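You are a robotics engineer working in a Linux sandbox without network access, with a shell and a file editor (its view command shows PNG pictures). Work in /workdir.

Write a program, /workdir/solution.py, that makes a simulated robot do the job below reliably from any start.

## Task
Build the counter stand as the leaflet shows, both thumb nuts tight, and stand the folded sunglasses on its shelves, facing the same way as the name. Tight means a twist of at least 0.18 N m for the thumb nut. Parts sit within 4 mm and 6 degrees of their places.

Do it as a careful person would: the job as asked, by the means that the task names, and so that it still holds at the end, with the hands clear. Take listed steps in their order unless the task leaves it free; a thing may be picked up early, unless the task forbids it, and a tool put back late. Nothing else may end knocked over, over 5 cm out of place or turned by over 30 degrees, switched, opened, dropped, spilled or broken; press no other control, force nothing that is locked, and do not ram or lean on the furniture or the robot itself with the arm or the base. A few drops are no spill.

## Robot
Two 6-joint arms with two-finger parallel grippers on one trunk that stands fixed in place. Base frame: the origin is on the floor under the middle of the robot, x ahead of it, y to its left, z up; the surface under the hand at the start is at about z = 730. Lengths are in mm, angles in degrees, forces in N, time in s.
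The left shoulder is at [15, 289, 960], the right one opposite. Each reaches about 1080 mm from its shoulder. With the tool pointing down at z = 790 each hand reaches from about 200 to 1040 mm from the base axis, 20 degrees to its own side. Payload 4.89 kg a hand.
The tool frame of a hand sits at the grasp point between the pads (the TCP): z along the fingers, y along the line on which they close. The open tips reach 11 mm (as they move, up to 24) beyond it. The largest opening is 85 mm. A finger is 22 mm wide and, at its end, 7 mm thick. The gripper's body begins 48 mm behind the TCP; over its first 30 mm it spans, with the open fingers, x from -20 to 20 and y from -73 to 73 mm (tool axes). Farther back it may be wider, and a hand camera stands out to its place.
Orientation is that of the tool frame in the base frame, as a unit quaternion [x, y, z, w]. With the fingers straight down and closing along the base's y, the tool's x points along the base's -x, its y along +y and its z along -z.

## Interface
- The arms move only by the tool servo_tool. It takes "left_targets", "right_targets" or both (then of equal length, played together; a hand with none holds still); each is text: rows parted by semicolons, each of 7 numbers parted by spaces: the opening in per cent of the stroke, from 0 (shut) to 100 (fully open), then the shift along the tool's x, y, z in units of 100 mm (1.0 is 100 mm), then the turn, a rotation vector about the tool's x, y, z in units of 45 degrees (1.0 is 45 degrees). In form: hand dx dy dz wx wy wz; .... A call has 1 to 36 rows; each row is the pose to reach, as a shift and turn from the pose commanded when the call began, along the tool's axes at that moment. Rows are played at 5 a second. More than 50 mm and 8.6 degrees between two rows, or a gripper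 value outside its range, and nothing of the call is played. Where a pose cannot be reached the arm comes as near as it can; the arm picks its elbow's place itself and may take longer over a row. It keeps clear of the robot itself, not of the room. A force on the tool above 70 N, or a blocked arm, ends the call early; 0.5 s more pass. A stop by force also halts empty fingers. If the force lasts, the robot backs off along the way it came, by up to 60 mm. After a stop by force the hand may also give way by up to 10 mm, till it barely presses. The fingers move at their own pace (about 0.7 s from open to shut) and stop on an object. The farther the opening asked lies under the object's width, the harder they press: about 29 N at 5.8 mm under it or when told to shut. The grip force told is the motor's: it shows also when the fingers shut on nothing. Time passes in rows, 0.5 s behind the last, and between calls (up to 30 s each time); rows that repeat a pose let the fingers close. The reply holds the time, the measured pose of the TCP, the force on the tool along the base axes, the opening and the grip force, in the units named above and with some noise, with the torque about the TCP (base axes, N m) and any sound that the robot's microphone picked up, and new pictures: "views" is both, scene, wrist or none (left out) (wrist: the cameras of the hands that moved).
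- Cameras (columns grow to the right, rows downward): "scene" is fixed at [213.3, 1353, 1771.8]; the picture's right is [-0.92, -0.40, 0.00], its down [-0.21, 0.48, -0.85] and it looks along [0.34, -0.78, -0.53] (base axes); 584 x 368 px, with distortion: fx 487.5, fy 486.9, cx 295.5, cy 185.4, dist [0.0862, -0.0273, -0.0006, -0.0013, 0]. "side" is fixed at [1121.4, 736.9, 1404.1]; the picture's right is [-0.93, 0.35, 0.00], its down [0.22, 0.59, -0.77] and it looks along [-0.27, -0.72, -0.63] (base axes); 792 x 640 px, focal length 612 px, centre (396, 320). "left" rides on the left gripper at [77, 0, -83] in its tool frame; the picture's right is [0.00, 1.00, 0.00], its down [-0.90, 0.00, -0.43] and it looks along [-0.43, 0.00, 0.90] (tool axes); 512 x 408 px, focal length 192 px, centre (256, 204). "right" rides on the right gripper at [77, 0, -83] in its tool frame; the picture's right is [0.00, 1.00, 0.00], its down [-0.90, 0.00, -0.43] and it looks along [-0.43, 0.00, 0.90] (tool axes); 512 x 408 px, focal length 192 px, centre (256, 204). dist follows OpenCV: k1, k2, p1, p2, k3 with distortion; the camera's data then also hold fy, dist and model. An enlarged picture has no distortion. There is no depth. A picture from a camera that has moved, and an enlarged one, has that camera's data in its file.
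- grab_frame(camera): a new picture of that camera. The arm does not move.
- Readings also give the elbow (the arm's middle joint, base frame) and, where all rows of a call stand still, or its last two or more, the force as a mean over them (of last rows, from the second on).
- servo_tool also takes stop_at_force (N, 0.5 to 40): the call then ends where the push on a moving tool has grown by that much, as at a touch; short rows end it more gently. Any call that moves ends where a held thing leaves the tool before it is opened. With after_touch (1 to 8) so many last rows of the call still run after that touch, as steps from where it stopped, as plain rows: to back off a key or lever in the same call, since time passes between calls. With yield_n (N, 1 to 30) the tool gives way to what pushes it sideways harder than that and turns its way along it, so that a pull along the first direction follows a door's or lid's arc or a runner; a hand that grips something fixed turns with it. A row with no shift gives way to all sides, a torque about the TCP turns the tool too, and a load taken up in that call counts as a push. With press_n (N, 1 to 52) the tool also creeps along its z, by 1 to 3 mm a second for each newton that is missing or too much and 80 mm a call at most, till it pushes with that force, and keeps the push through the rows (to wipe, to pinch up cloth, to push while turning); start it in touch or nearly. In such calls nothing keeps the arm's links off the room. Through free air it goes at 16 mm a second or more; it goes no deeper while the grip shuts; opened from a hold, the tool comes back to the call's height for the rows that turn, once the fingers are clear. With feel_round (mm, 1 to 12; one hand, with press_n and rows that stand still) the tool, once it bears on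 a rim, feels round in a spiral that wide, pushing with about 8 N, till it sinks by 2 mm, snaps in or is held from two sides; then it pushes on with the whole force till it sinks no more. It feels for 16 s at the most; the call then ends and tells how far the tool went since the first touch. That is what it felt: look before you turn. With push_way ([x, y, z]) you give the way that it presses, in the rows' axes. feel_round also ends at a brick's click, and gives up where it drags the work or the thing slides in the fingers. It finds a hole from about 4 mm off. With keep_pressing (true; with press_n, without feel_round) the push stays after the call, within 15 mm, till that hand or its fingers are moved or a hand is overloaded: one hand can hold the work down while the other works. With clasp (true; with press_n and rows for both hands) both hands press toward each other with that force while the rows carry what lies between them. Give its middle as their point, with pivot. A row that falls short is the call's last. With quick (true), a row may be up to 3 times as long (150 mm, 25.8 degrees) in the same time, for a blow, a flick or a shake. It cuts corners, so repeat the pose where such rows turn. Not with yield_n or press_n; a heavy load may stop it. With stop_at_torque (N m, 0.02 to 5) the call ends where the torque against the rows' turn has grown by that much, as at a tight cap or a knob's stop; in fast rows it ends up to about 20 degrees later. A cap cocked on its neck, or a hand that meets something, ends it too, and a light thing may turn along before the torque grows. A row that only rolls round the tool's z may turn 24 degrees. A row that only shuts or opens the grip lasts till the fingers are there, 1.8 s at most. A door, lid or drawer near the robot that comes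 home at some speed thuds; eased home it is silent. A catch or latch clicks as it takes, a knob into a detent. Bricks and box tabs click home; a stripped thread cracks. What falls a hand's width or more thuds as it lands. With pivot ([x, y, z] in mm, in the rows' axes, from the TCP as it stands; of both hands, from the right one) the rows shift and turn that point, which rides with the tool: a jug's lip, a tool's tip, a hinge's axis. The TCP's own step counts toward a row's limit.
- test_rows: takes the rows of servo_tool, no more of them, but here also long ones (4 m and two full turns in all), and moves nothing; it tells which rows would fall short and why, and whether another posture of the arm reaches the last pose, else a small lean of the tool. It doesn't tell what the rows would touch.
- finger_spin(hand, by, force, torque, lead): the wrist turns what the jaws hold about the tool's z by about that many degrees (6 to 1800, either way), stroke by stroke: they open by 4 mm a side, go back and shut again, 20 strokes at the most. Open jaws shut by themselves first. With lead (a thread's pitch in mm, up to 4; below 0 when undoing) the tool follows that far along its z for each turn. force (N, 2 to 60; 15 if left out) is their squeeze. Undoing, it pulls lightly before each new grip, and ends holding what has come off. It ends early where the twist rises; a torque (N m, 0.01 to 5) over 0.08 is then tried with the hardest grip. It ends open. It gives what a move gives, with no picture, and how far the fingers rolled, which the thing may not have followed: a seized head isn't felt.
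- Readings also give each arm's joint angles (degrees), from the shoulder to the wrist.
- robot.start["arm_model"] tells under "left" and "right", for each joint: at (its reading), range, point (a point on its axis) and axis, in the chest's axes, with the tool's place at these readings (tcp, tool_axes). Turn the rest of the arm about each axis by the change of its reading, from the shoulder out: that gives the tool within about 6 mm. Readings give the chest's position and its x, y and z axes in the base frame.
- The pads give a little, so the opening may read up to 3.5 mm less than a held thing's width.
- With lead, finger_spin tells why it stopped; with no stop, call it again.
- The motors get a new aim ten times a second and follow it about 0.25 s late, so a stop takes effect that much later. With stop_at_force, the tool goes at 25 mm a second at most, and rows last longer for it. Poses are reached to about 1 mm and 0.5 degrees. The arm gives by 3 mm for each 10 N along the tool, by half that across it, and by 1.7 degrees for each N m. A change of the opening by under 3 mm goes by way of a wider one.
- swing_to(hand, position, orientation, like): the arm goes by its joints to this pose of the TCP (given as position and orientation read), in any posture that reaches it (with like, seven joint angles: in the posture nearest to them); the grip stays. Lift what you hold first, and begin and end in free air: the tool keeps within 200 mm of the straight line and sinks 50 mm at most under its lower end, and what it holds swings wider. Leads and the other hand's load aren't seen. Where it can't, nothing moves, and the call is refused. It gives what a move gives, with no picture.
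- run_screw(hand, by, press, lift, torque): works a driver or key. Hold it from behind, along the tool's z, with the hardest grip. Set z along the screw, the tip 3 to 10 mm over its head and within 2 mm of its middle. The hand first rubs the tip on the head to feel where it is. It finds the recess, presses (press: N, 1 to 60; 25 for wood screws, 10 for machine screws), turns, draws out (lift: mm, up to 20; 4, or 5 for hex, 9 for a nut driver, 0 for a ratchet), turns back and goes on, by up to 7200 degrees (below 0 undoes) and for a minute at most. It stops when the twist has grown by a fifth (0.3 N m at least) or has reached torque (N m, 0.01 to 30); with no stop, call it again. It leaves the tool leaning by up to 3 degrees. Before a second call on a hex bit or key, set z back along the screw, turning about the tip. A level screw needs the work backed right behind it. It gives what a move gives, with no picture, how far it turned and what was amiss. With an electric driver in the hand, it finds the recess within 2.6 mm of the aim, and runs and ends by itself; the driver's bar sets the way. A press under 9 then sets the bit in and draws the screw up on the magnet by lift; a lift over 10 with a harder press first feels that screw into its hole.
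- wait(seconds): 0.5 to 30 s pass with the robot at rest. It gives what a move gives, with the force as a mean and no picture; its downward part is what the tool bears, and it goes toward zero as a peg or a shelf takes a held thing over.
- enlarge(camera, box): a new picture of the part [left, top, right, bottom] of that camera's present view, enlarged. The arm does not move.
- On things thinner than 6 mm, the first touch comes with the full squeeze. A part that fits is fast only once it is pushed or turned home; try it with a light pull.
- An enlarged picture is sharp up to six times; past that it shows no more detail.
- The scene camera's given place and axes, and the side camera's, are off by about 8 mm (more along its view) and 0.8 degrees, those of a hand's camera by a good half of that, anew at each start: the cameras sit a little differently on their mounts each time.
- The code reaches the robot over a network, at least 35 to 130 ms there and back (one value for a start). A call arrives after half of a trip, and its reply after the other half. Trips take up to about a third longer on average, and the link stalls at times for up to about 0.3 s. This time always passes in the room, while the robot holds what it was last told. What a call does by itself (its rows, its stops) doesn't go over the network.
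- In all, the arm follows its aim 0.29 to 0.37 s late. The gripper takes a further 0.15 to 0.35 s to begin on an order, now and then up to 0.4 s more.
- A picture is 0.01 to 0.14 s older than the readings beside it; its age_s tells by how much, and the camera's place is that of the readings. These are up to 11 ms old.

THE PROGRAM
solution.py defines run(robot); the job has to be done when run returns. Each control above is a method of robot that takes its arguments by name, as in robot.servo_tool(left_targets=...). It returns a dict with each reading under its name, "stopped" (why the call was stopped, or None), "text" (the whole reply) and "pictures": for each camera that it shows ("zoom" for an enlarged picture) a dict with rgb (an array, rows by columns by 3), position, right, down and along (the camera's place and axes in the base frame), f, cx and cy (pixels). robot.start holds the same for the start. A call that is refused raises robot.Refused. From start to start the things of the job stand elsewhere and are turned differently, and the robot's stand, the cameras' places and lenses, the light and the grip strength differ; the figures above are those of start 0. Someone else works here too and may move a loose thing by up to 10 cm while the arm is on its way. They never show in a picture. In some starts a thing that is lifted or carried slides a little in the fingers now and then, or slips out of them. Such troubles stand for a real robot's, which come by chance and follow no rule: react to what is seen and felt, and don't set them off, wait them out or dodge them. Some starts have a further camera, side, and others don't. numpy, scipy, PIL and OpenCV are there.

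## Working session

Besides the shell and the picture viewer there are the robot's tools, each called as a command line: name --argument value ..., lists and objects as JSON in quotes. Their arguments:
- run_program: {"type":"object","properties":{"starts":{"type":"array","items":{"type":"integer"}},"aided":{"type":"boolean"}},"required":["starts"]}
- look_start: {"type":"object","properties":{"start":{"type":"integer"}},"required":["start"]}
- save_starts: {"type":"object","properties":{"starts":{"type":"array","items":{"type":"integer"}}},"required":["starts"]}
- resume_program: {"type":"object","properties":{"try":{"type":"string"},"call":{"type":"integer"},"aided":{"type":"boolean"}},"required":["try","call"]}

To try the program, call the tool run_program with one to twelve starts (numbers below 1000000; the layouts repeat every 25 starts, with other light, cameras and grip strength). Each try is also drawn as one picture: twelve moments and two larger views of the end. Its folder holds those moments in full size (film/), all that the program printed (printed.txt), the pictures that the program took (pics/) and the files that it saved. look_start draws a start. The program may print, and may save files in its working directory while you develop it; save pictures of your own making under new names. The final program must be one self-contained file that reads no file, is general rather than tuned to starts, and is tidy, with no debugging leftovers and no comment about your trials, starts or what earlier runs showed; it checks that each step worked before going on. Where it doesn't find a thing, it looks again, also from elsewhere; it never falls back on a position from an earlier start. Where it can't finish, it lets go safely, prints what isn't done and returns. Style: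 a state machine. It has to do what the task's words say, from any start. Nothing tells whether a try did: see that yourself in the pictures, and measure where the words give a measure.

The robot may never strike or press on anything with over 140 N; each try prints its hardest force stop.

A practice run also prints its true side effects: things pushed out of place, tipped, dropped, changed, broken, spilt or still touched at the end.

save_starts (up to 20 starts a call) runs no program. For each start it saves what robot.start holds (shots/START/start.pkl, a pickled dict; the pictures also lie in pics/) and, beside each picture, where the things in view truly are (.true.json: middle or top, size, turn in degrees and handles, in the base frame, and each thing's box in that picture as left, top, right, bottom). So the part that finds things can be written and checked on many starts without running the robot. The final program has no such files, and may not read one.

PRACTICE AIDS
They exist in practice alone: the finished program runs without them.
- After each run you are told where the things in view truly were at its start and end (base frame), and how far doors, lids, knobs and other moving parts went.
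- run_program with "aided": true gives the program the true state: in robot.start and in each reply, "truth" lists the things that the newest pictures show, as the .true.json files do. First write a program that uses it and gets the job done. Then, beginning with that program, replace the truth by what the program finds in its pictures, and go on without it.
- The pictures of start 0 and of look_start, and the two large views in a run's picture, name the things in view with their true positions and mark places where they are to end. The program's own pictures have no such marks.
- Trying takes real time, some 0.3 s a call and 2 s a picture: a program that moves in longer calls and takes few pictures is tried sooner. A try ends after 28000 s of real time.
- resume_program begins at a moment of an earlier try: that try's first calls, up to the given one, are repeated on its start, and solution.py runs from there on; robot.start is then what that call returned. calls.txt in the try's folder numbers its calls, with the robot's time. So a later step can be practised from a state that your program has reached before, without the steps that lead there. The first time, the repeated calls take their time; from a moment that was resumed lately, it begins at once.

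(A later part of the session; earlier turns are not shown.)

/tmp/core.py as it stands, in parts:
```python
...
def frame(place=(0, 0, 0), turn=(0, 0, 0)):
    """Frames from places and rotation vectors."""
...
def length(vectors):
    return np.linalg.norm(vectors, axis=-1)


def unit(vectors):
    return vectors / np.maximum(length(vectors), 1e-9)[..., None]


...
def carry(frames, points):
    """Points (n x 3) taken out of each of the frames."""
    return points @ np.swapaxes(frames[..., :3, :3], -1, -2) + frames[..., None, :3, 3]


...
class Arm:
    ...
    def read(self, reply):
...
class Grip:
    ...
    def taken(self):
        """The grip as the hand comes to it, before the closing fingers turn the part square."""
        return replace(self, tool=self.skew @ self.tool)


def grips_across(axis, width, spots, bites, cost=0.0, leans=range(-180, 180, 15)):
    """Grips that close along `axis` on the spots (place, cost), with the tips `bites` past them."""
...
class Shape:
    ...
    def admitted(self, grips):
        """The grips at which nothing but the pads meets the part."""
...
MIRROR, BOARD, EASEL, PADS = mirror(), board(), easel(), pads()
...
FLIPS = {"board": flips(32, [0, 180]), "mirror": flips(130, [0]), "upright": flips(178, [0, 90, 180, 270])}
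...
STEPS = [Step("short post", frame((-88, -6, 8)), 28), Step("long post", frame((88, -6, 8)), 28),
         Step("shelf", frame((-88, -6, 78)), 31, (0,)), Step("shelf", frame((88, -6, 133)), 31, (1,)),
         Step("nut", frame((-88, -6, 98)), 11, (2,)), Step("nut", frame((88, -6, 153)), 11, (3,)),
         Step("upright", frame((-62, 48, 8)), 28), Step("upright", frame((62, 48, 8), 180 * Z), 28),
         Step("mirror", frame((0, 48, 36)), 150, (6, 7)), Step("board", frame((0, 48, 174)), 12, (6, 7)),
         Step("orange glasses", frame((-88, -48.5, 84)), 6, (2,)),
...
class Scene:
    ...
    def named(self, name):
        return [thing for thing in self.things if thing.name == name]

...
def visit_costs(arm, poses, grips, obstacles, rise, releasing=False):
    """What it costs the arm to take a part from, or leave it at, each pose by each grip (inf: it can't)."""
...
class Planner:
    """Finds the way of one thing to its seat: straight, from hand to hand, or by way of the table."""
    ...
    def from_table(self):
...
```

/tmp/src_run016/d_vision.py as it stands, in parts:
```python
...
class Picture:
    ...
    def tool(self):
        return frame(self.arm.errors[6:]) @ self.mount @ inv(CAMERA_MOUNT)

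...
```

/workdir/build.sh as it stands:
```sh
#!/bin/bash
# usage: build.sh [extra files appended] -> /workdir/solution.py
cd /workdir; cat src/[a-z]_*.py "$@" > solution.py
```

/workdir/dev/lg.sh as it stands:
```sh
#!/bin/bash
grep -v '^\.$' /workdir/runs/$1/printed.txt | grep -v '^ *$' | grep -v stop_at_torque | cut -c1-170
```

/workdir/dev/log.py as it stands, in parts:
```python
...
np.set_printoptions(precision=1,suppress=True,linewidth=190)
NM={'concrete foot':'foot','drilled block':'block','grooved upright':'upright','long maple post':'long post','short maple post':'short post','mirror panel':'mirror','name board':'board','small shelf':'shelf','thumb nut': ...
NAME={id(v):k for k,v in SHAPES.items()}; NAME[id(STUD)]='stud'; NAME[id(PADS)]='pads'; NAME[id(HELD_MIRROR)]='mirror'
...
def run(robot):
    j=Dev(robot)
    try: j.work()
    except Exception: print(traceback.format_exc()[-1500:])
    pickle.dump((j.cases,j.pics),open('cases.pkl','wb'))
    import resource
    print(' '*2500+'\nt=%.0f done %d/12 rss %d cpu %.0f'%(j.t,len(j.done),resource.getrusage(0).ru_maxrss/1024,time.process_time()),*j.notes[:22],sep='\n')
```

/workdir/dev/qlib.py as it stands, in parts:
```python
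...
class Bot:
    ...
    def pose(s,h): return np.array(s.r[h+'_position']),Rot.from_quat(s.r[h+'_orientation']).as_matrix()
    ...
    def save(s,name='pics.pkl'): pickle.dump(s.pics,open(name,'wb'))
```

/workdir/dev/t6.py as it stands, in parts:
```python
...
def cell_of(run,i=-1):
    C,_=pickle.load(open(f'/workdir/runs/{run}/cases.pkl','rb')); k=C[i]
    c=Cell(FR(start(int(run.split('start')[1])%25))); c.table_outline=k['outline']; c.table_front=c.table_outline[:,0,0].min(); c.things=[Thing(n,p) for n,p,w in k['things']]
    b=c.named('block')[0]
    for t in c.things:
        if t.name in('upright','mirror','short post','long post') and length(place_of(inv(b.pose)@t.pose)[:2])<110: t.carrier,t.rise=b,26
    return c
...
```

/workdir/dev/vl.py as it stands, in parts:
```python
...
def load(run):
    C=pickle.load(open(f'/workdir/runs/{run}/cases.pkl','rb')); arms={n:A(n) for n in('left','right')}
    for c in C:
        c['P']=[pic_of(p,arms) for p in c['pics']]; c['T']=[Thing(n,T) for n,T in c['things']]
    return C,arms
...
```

```bash
cd /workdir; for r in runs/0{18,19,20,21,22,23,24,25,26}_start*; do if grep -q DROP $r/printed.txt; then grep -hE '^[a-z_]+: the .* (slipped|has slid|has shifted)' $r/printed.txt | grep -v mirror | sed 's/^[a-z_]*: /(droptest) /'; else grep -hE '^[a-z_]+: the .* (slipped|has slid|has shifted)' $r/printed.txt | sed 's/^[a-z_]*: //'; fi; done | sort | uniq -c; ls -d runs/0{18,19,20,21,22,23,24,25}_start* | wc -l; dev/lg.sh 026_start325 | awk '/^ 31[0-9] /{f=1} /APPROACH mirror/{f=0} f' | awk '/markings/{printf "%s ", $2; next} {print}' | grep -vE 'measure (foot|block)' | sed -E 's/shift \[[^]]*\] \[[^]]*\]//' | cut -c1-150 | head -90
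```

```text
      1 (droptest) the long post has shifted in the hand
      1 (droptest) the long post slipped out of the hand
      2 (droptest) the short post slipped out of the hand
      1 (droptest) the upright has shifted in the hand
      5 (droptest) the upright slipped out of the hand
      2 the board has shifted in the hand
      2 the board slipped out of the hand
      1 the mirror has shifted in the hand
      1 the mirror slipped out of the hand
      5 the nut slipped out of the hand
      2 the orange glasses slipped out of the hand
      9 the shelf slipped out of the hand
      1 the short post slipped out of the hand
      1 the upright has shifted in the hand
      1 the upright has slid in the hand
      5 the upright slipped out of the hand
      1 the white glasses has shifted in the hand
68
 311 MOUNT upright
       > the held thing left the tool; the commanded pose at [-47.6  -5.3  78.7] 3 F [-0.6 -0.6 -0.8] tz -0.02 w 0.0 17.9 {}
mount: the upright slipped out of the hand
 314 RECOVER upright
 319 SEARCH upright
     #56 measure upright q0.14 a-0.43 s1.21  | true [ -40.1 -116.5    0.3] yaw -179 tilt 0
     #57 find upright q0.94 a0.94 s0.35 at [860.2 482.2 724.4] up [-0.9  0.4 -0. ] | true [-18.  -85.3  36. ] yaw -10 tilt 103
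     #58 measure upright q0.34 a0.11 s2.25  | true [-14.4 -83.6  36. ] yaw -8 tilt 103
     #59 find upright q0.48 a0.40 s1.38 at [862.4 308.1 719.9] up [ 0.3 -0.3  0.9] | true [ 12.7 -30.6 -40.3] yaw -4 tilt 103
     plan upright left seat 0.2 spot (0, 0, 162) w 18 skew 0 lean 15 cpu 0
 384 APPROACH upright
     #60 measure upright q0.37 a0.20 s0.72  | true [ 12.9 -30.7 -40.3] yaw -6 tilt 103
     #61 find upright q0.00 a0.00 s0.00 at [0. 0. 0.] up [0. 0. 1.] | true [ 767. -147.  738.] yaw 72 tilt 0
 418 TAKE upright
     #62 measure upright q0.36 a0.16 s0.76  | true [ 13.2 -31.3 -40.3] yaw -6 tilt 103
     clasp w 0.1 20.0 F [-0.5  0.5 -0.4]
take: the fingers did not find the upright
 429 RECOVER upright
     plan upright left seat 0.4 spot (0, 0, 162) w 18 skew 0 lean 15 cpu 0
 434 APPROACH upright
     #63 measure upright q0.29 a-0.31 s0.72  | true [ 19.  -24.1 -40.3] yaw -6 tilt 103
     #64 find upright q0.00 a0.00 s0.00 at [0. 0. 0.] up [0. 0. 1.] | true [ 767. -147.  738.] yaw 72 tilt 0
the upright is not where it was expected
 439 SEARCH upright
     #67 measure upright q0.38 a0.11 s1.55  | true [ 11.  -31.8 -40.3] yaw -1 tilt 103
     #68 find upright q0.64 a0.50 s1.71 at [854.3 392.1 736.2] up [ 0.8 -0.3  0.6] | true [  5.7 -12.8 -29.5] yaw -113 tilt 103
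     #69 measure upright q0.52 a0.31 s3.45  | true [  5.7 -12.8 -29.5] yaw -113 tilt 103
     #70 find upright q0.67 a0.58 s3.65 at [856.2 394.1 732.1] up [-0.9  0.3  0.3] | true [-1.8 -1.4 -0.1] yaw 47 tilt 103
     plan upright left hand over 2.5 spot (0, 0, 90) w 18 skew 0 lean 75 cpu 2
 509 APPROACH upright
     #71 measure upright q0.74 a0.60 s0.96  | true [-2.  -0.8 -0.1] yaw 47 tilt 103
 543 TAKE upright
     #72 measure upright q0.78 a0.64 s0.83  | true [-1.6 -1.2 -0.1] yaw 47 tilt 103
     clasp w 17.9 24.9 F [1.4 0.8 2.4]
     plan upright left hand over 2.5 spot (0, 0, 90) w 18 skew 0 lean 75 cpu 1
 554 HAND_OVER upright
     #73 measure upright q0.94 a0.80 s1.42  | true [0.2 0.8 0.1] yaw 90 tilt 176
     #74 measure upright q0.94 a0.80 s1.42  | true [0.2 0.8 0.1] yaw 90 tilt 176
     clasp w 17.9 25.3 F [-2.1 -0.1  0.7]
     plan upright right seat 0.0 spot (0, 0, 162) w 18 skew 0 lean 0 cpu 0
 583 MOUNT upright
     #75 measure upright q0.85 a0.66 s1.54  | true [0.3 0.8 1.3] yaw 90 tilt 179
     #76 measure upright q0.85 a0.66 s1.54  | true [0.3 0.8 1.3] yaw 90 tilt 179
 592 IDENTIFY upright
     #77 measure upright q0.89 a0.67 s1.57  | true [-0.2  0.3  0. ] yaw 89 tilt 179
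     #78 measure upright q0.88 a0.67 s1.57  | true [-0.2  0.2 -0. ] yaw 89 tilt 179
0.00 0.00 -5.56 0.00 0.00 0.00 -4.59 0.00      #79 measure upright q0.85 a0.66 s1.47  | true [-0.  -0.3  0.2] yaw 89 tilt 179
     #80 measure upright q0.86 a0.66 s1.47  | true [-0.  -0.3  0.2] yaw 89 tilt 179
0.00 0.00 -2.94 -1.48 0.00 -2.97 -1.64 0.00      #81 measure upright q0.91 a0.66 s1.56  | true [ 0.2 -0.4  0.2] yaw 89 tilt 179
     #82 measure upright q0.91 a0.66 s1.56  | true [ 0.2 -0.4  0.2] yaw 89 tilt 179
0.00 0.00 -5.95 0.00 0.00 0.00 -4.75 0.00      #83 measure upright q0.78 a0.56 s1.62  | true [-0.1 -0.5  0.1] yaw 89 tilt 179
     #84 measure upright q0.78 a0.56 s1.62  | true [-0.1 -0.5  0.1] yaw 89 tilt 179
-1.39 0.00 -2.78 -1.55 -2.76 -2.94 -1.60 0.00 identify: it can't be made out which way round the upright is
 657 RECOVER upright
 657 PUT_BACK upright
     #85 measure upright q0.95 a0.77 s1.64  | true [0.6 0.2 0.7] yaw 90 tilt 180
     #86 measure upright q0.94 a0.78 s1.64  | true [0.6 0.2 0.8] yaw 90 tilt 180
       > the force on the tool changed by as much as was   F [ 0.   0.7 -0.9] tz 0.02 w 17.9 24.8 {'stop_at_force': 2.5}
     plan upright right seat 0.0 spot (0, 0, 162) w 18 skew 0 lean 0 cpu 0
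 689 APPROACH upright
     #87 measure upright q0.83 a0.68 s0.64  | true [-0.7 -0.3  0. ] yaw 90 tilt 180
 697 TAKE upright
     #88 measure upright q0.75 a0.53 s0.68  | true [-0.5 -0.5  0. ] yaw 90 tilt 180
     clasp w 17.8 24.7 F [ 0.5 -0.5  0. ]
     plan upright right seat 0.0 spot (0, 0, 162) w 18 skew 0 lean 0 cpu 0
 707 MOUNT upright
     #89 measure upright q0.76 a0.59 s1.59  | true [-0.3  0.1  0.2] yaw 90 tilt 180
     #90 measure upright q0.76 a0.60 s1.59  | true [-0.3  0.1  0.2] yaw 90 tilt 180
 720 IDENTIFY upright
     #91 measure upright q0.84 a0.56 s1.51  | true [ 0.2 -0.3  0.6] yaw 90 tilt 180
     #92 measure upright q0.84 a0.56 s1.51  | true [ 0.2 -0.3  0.6] yaw 90 tilt 180
-3.51 0.00 -0.47 0.00 -1.73 0.00 -3.04 0.00      #93 measure upright q0.75 a0.57 s1.53  | true [-0.5 -0.4  0.7] yaw 90 tilt 180
     #94 measure upright q0.75 a0.57 s1.53  | true [-0.5 -0.4  0.7] yaw 90 tilt 180
-3.35 0.00 0.00 -1.60 -1.71 -3.16 0.00 0.00      #95 measure upright q0.83 a0.56 s1.52  | true [-0.3 -0.1  0.5] yaw 90 tilt 180
     #96 measure upright q0.83 a0.56 s1.52  | true [-0.3 -0.1  0.5] yaw 90 tilt 180
-3.32 0.00 0.31 0.00 -1.73 0.00 -2.82 0.00      #97 measure upright q0.87 a0.62 s1.51  | true [-0.2 -0.2  0.8] yaw 90 tilt 180
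     #98 measure upright q0.87 a0.62 s1.51  | true [-0.2 -0.2  0.8] yaw 90 tilt 180
-3.33 0.00 -0.31 0.00 -1.70 0.00 -3.36 0.00 identify: it can't be made out which way round the upright is
 781 RECOVER upright
     plan upright right seat 0.5 spot (0, 0, 162) w 18 skew 0 lean 0 cpu 0
 781 MOUNT upright
     #99 measure upright q0.74 a0.60 s1.59  | true [0.  0.3 0.1] yaw 89 tilt 180
     #100 measure upright q0.75 a0.60 s1.59  | true [0.  0.3 0.1] yaw 89 tilt 180
 792 IDENTIFY upright
     #101 measure upright q0.87 a0.56 s1.51  | true [-0.4  0.3  0.2] yaw 90 tilt 180
     #102 measure upright q0.87 a0.56 s1.51  | true [-0.4  0.2  0.3] yaw 90 tilt 180
-3.54 0.00 -0.00 0.00 -1.71 0.00 -3.18 0.00      #103 measure upright q0.88 a0.60 s1.51  | true [-0.5  0.3  0.4] yaw 90 tilt 180
     #104 measure upright q0.88 a0.60 s1.51  | true [-0.5  0.4  0.4] yaw 90 tilt 180
-3.54 0.00 -0.40 0.00 -1.71 0.00 -3.16 0.00      #105 measure upright q0.89 a0.67 s1.52  | true [-0.3  0.5 -0.2] yaw 90 tilt 180
     #106 measure upright q0.88 a0.67 s1.52  | true [-0.3  0.5 -0.3] yaw 90 tilt 180
```

```bash
cd /workdir; for s in 328 337 340 344 347; do echo == $s; dev/lg.sh 026_start$s | awk '/SEARCH mirror/{f=1} f' | grep -E 'find mirror|plan|^the mirror' | cut -c1-150 | head -7; done; cat dev/t3.py | head -40; python3 - <<'EOF'
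from PIL import Image
ims=[Image.open(f'/workdir/runs/026_start{s}/film.png').crop((0,600,640,1000)).resize((512,320)) for s in (328,337,340,344,347)]
m=Image.new('RGB',(1536,640))
for i,im in enumerate(ims): m.paste(im,(i%3*512,i//3*320))
m.save('/tmp/m0.png')
EOF
```

```text
== 328
     #67 find mirror q0.86 a0.72 s2.57 at [859.2  50.7 768.9] up [ 0.3  0.9 -0.2] | true [-1.6 -0.3  3.3] yaw -0 tilt 79
     #69 find mirror q0.88 a0.71 s4.65 at [751.4 120.8 745.6] up [-0.3  0.9  0.2] | true [-0.9 -1.1  1.9] yaw -180 tilt 79
the mirror is out of reach where it was seen
     #73 find mirror q0.56 a0.53 s1.85 at [862.1  48.9 732. ] up [0. 1. 0.] | true [-3.8  0.4 28. ] yaw -3 tilt 79
     #75 find mirror q0.78 a0.70 s4.57 at [751.3 121.8 744.1] up [-0.3  0.9  0.2] | true [-0.6 -2.   2.9] yaw -180 tilt 79
the mirror is out of reach where it was seen
     #79 find mirror q0.74 a0.71 s2.47 at [859.6  52.3 767.7] up [ 0.3  0.9 -0.2] | true [-1.9 -1.6  5.4] yaw 0 tilt 79
== 337
     #66 find mirror q0.87 a0.41 s1.94 at [944.8  -7.5 760.5] up [ 0.3  0.9 -0.1] | true [-1.5 -0.6  0.7] yaw -179 tilt 85
     #68 find mirror q0.83 a0.52 s0.70 at [866.2 337.2 763.7] up [0.1 0.4 0.9] | true [ 124.9 -282.8  -67.3] yaw 57 tilt 85
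     plan mirror left seat 1.6 spot (-32, 0, 124) w 4 skew 0 lean 45 cpu 0
     #70 find mirror q0.97 a0.77 s0.28 at [812.3 228.5 730. ] up [0. 0. 1.] | true [ 148.7 -174.5  -41. ] yaw 143 tilt 85
     plan mirror left seat 1.6 spot (-32, 0, 124) w 4 skew 0 lean 45 cpu 0
     #72 find mirror q0.00 a0.00 s0.00 at [0. 0. 0.] up [0. 0. 1.] | true [961.  54. 689.] yaw -17 tilt 85
the mirror is not where it was expected
== 340
     #69 find mirror q0.85 a0.78 s0.90 at [802.  253.7 758. ] up [0. 1. 0.] | true [2.3 0.4 0. ] yaw -1 tilt 90
     #71 find mirror q0.67 a0.52 s3.39 at [929.6 219.2 758. ] up [0. 1. 0.] | true [-0.2 -0.2  0. ] yaw -180 tilt 90
the mirror is out of reach where it was seen
     #75 find mirror q0.73 a0.39 s2.42 at [929.1 218.5 758. ] up [0. 1. 0.] | true [0.5 1.1 0. ] yaw 180 tilt 90
     #77 find mirror q0.85 a0.43 s4.92 at [929.5 219.2 758. ] up [0. 1. 0.] | true [0.1 0.3 0. ] yaw 180 tilt 90
the mirror is out of reach where it was seen
     #81 find mirror q0.77 a0.62 s2.64 at [929.7 218.1 758. ] up [0. 1. 0.] | true [-0.2  1.   0. ] yaw -180 tilt 90
== 344
     #81 find mirror q0.59 a0.69 s2.75 at [885.5 244.6 768.2] up [0. 1. 0.] | true [ 0.7 -2.5 -0.2] yaw 0 tilt 90
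     #83 find mirror q0.72 a0.57 s5.23 at [885.9 243.6 768.2] up [0. 1. 0.] | true [ 0.3 -1.6 -0.2] yaw -0 tilt 90
the mirror is out of reach where it was seen
     #87 find mirror q0.79 a0.65 s2.72 at [885.4 242.3 768.2] up [0. 1. 0.] | true [ 0.8 -0.2 -0.2] yaw -0 tilt 90
     #89 find mirror q0.78 a0.55 s5.20 at [885.5 242.8 768.2] up [0. 1. 0.] | true [ 0.6 -0.6 -0.2] yaw -0 tilt 90
the mirror is out of reach where it was seen
     #93 find mirror q0.88 a0.60 s2.78 at [885.2 242.2 768.2] up [0. 1. 0.] | true [ 1.  -0.1 -0.2] yaw -0 tilt 90
== 347
     #62 find mirror q0.81 a0.88 s1.68 at [764.5  65.3 732. ] up [0. 1. 0.] | true [-0.5  6.2 24. ] yaw -1 tilt 90
     #64 find mirror q0.71 a0.71 s3.33 at [764.1  65.7 732. ] up [0. 1. 0.] | true [-0.1  5.9 24. ] yaw -0 tilt 90
the mirror is out of reach where it was seen
     #68 find mirror q0.81 a0.84 s2.60 at [764.8  72.  751.8] up [-0.4  0.9 -0. ] | true [-0.8 -0.3  4.3] yaw -1 tilt 90
     #70 find mirror q0.75 a0.73 s3.42 at [893.9  65.1 732. ] up [0. 1. 0.] | true [ 0.1  5.3 24. ] yaw 180 tilt 90
the mirror is out of reach where it was seen
     #74 find mirror q0.85 a0.89 s1.81 at [764.5  65.8 732. ] up [0. 1. 0.] | true [-0.5  5.8 24. ] yaw -0 tilt 90
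from off import *
class FR:
    def __init__(s,st): s.start=st
def mkcell(s):
    c=Cell(FR(start(s))); c.things=things(s)
    pts=np.concatenate([carry(t.pose,t.shape.corners) for t in c.things])[:,:2].astype(np.float32)
    c.table_outline=cv2.convexHull(np.float32([(600,-720),(1300,-720),(1300,520),(600,520)]))
    c.table_front=600.
    c.things.append(Thing('easel',frame((1020,265,730),(0,0,-92))))
    return c
if __name__=='__main__':
  for s in eval(sys.argv[1]):
    c=mkcell(s); left=list(c.things); out=[]; t0=time.time()
    for st in STEPS:
        ps=[(Planner(c,th,st).from_table(),th) for th in left if th.name==st.name]
        p,th=min(ps,key=lambda x:x[0].cost if x[0] else 999)
        left.remove(th)
        out.append('%s%s%s%.1f'%(p.arm.name[0].upper(),{'seat':'','put down':'-put','hand over':'-hand%d'%p.pose[0,3],'slide':'-slide'}[p.action],'*'*(not np.allclose(p.grip.skew,np.eye(4))),p.cost) if p else '[%s NONE]'%st.name)
        th.pose=c.foot.pose@st.seat
    print(s,' '.join(out),'%.1fs'%(time.time()-t0),flush=True)
```

```bash
cd /workdir; ./build.sh dev/log.py; grep -l 'SEARCH mirror' runs/0{18,19,20,21,22,23,26}*/printed.txt | tr '\n' ' '; cd dev; cat > t24.py <<'EOF'
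from t6 import *
import glob
np.set_printoptions(precision=1,suppress=True,linewidth=200)
def mirror_cases():
    for f in sorted(glob.glob('/workdir/runs/0[12][0-9]_start*/cases.pkl')):
        run=f.split('/')[-2]
        if int(run[:3])<18 or 'mirror slipped' not in open(f.replace('cases.pkl','printed.txt')).read(): continue
        C,raw=pickle.load(open(f,'rb')); best=None; first=None
        for i,k in enumerate(C):
            if k['kind']=='find' and k['shape']=='mirror':
                T=[t for n in k['pics'] for t in raw[n]['truth'] if t['name']=='mirror panel']
                if not T: continue
                first=first or T[-1]['centre']
                if length(np.subtract(first,T[-1]['centre']))>3: break
                e=length(carry(k['fit']['pose'],MIRROR.middle[None])[0]-T[-1]['centre'])
                if not best or e<best[0]: best=(e,i,k['fit']['pose'])
        if best and best[0]<8:
            c=cell_of(run,best[1]); m=c.named('mirror')[0]; m.pose=min(best[2]@FLIPS['mirror'],key=lambda p:p[0,2]-2*p[2,2]); m.carrier=None; m.rise=15
            for t in c.things:
                if t.name in('upright','short post','long post'): t.carrier=None
            yield run,c,m
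def levers(inset,bite,slack,tilts):
    spots=[((x,0,z),0) for x in(-58.5+inset,58.5-inset) for z in(12,38,65,92,118)]+[((x,0,z),0) for x in(-46,-23,0,23,46) for z in(inset,130-inset)]
    G=[]
    for g in grips_across(Y,4,spots,[bite],leans=range(-180,180,15)):
        if unit(MIRROR.middle-g.spot)@g.tool[:3,2]>0.3:
            for t in tilts:
                for s in(-1,1): G.append(replace(g,slack=slack,skew=frame(g.spot,g.tool[:3,0]*t*s)@frame(np.negative(g.spot))))
    return MIRROR.admitted(G)
if __name__=='__main__':
  sets={t:levers(8,6,22,[t]) for t in(15,25,32,40,48)}; print({t:len(g) for t,g in sets.items()})
  for run,c,m in mirror_cases():
    P=Planner(c,m,STEPS[8]); out=[]
    for t,G in sets.items():
        G=[g.taken() for g in G if (m.pose@g.taken().tool)[2,2]<-0.1]
        out.append('%d:%s'%(t,[int(np.isfinite(visit_costs(a,m.pose[None],G,P.obstacles,80)).sum()) for a in c.arms]))
    p=P.from_table()
    print(run,carry(m.pose,MIRROR.middle[None])[0],'slope %.0f'%np.degrees(np.arccos(abs(m.pose[2,1]))),*out,'old plan',p and p.action,flush=True)
EOF
timeout 570 python3 t24.py
```

```text
runs/018_start32/printed.txt runs/018_start43/printed.txt runs/019_start7/printed.txt runs/021_start0/printed.txt runs/021_start11/printed.txt runs/021_start43/printed.txt runs/021_start7/printed.txt runs/023_start211/printed.txt runs/026_start325/printed.txt runs/026_start328/printed.txt runs/026_start331/printed.txt runs/026_start333/printed.txt runs/026_start337/printed.txt runs/026_start340/printed.txt runs/026_start344/printed.txt runs/026_start347/printed.txt import 2.2
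{15: 544, 25: 544, 32: 544, 40: 544, 48: 400}
021_start11 [913.3  98.3 752.2] slope 17 15:[0, 0] 25:[0, 0] 32:[8, 0] 40:[12, 0] 48:[14, 0] old plan None
021_start43 [623.  272.8 732. ] slope 0 15:[6, 12] 25:[15, 18] 32:[22, 32] 40:[32, 32] 48:[28, 26] old plan hand over
021_start7 [752.  322.5 749.3] slope 16 15:[0, 0] 25:[8, 0] 32:[18, 0] 40:[26, 0] 48:[28, 0] old plan slide
026_start325 [ 702.7 -235.5  788.5] slope 90 15:[36, 130] 25:[50, 132] 32:[60, 143] 40:[80, 145] 48:[62, 92] old plan seat
026_start328 [804.4  85.9 759. ] slope 20 15:[0, 0] 25:[6, 4] 32:[10, 10] 40:[23, 22] 48:[31, 30] old plan None
026_start331 [968.1 204.9 732. ] slope 0 15:[0, 0] 25:[0, 0] 32:[0, 0] 40:[0, 0] 48:[0, 0] old plan slide
026_start337 [961.4  53.8 752.7] slope 17 15:[0, 0] 25:[0, 0] 32:[0, 0] 40:[2, 0] 48:[0, 0] old plan None
026_start340 [867.2 237.2 758. ] slope 0 15:[0, 0] 25:[0, 0] 32:[7, 0] 40:[9, 0] 48:[8, 4] old plan None
026_start344 [863.3 181.3 768.2] slope 0 15:[0, 0] 25:[4, 0] 32:[7, 0] 40:[15, 2] 48:[14, 2] old plan None
026_start347 [829.8  71.3 751.7] slope 26 15:[0, 0] 25:[0, 0] 32:[0, 0] 40:[0, 0] 48:[0, 0] old plan None
```

```bash
cd /workdir; ls; wc -l src/*.py; cat build.sh; ls runs | tail -8
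```

```text
build.sh
dev
pics
runs
shots
solution.py
src
start0
summ.py
summ.txt
   153 src/a_geometry.py
   120 src/b_arm.py
   360 src/c_parts.py
   608 src/d_vision.py
   356 src/e_plan.py
   273 src/f_cell.py
   379 src/g_job.py
  2249 total
#!/bin/bash
# usage: build.sh [extra files appended] -> /workdir/solution.py
cd /workdir; cat src/[a-z]_*.py "$@" > solution.py
026_start325
026_start328
026_start331
026_start333
026_start337
026_start340
026_start344
026_start347
```

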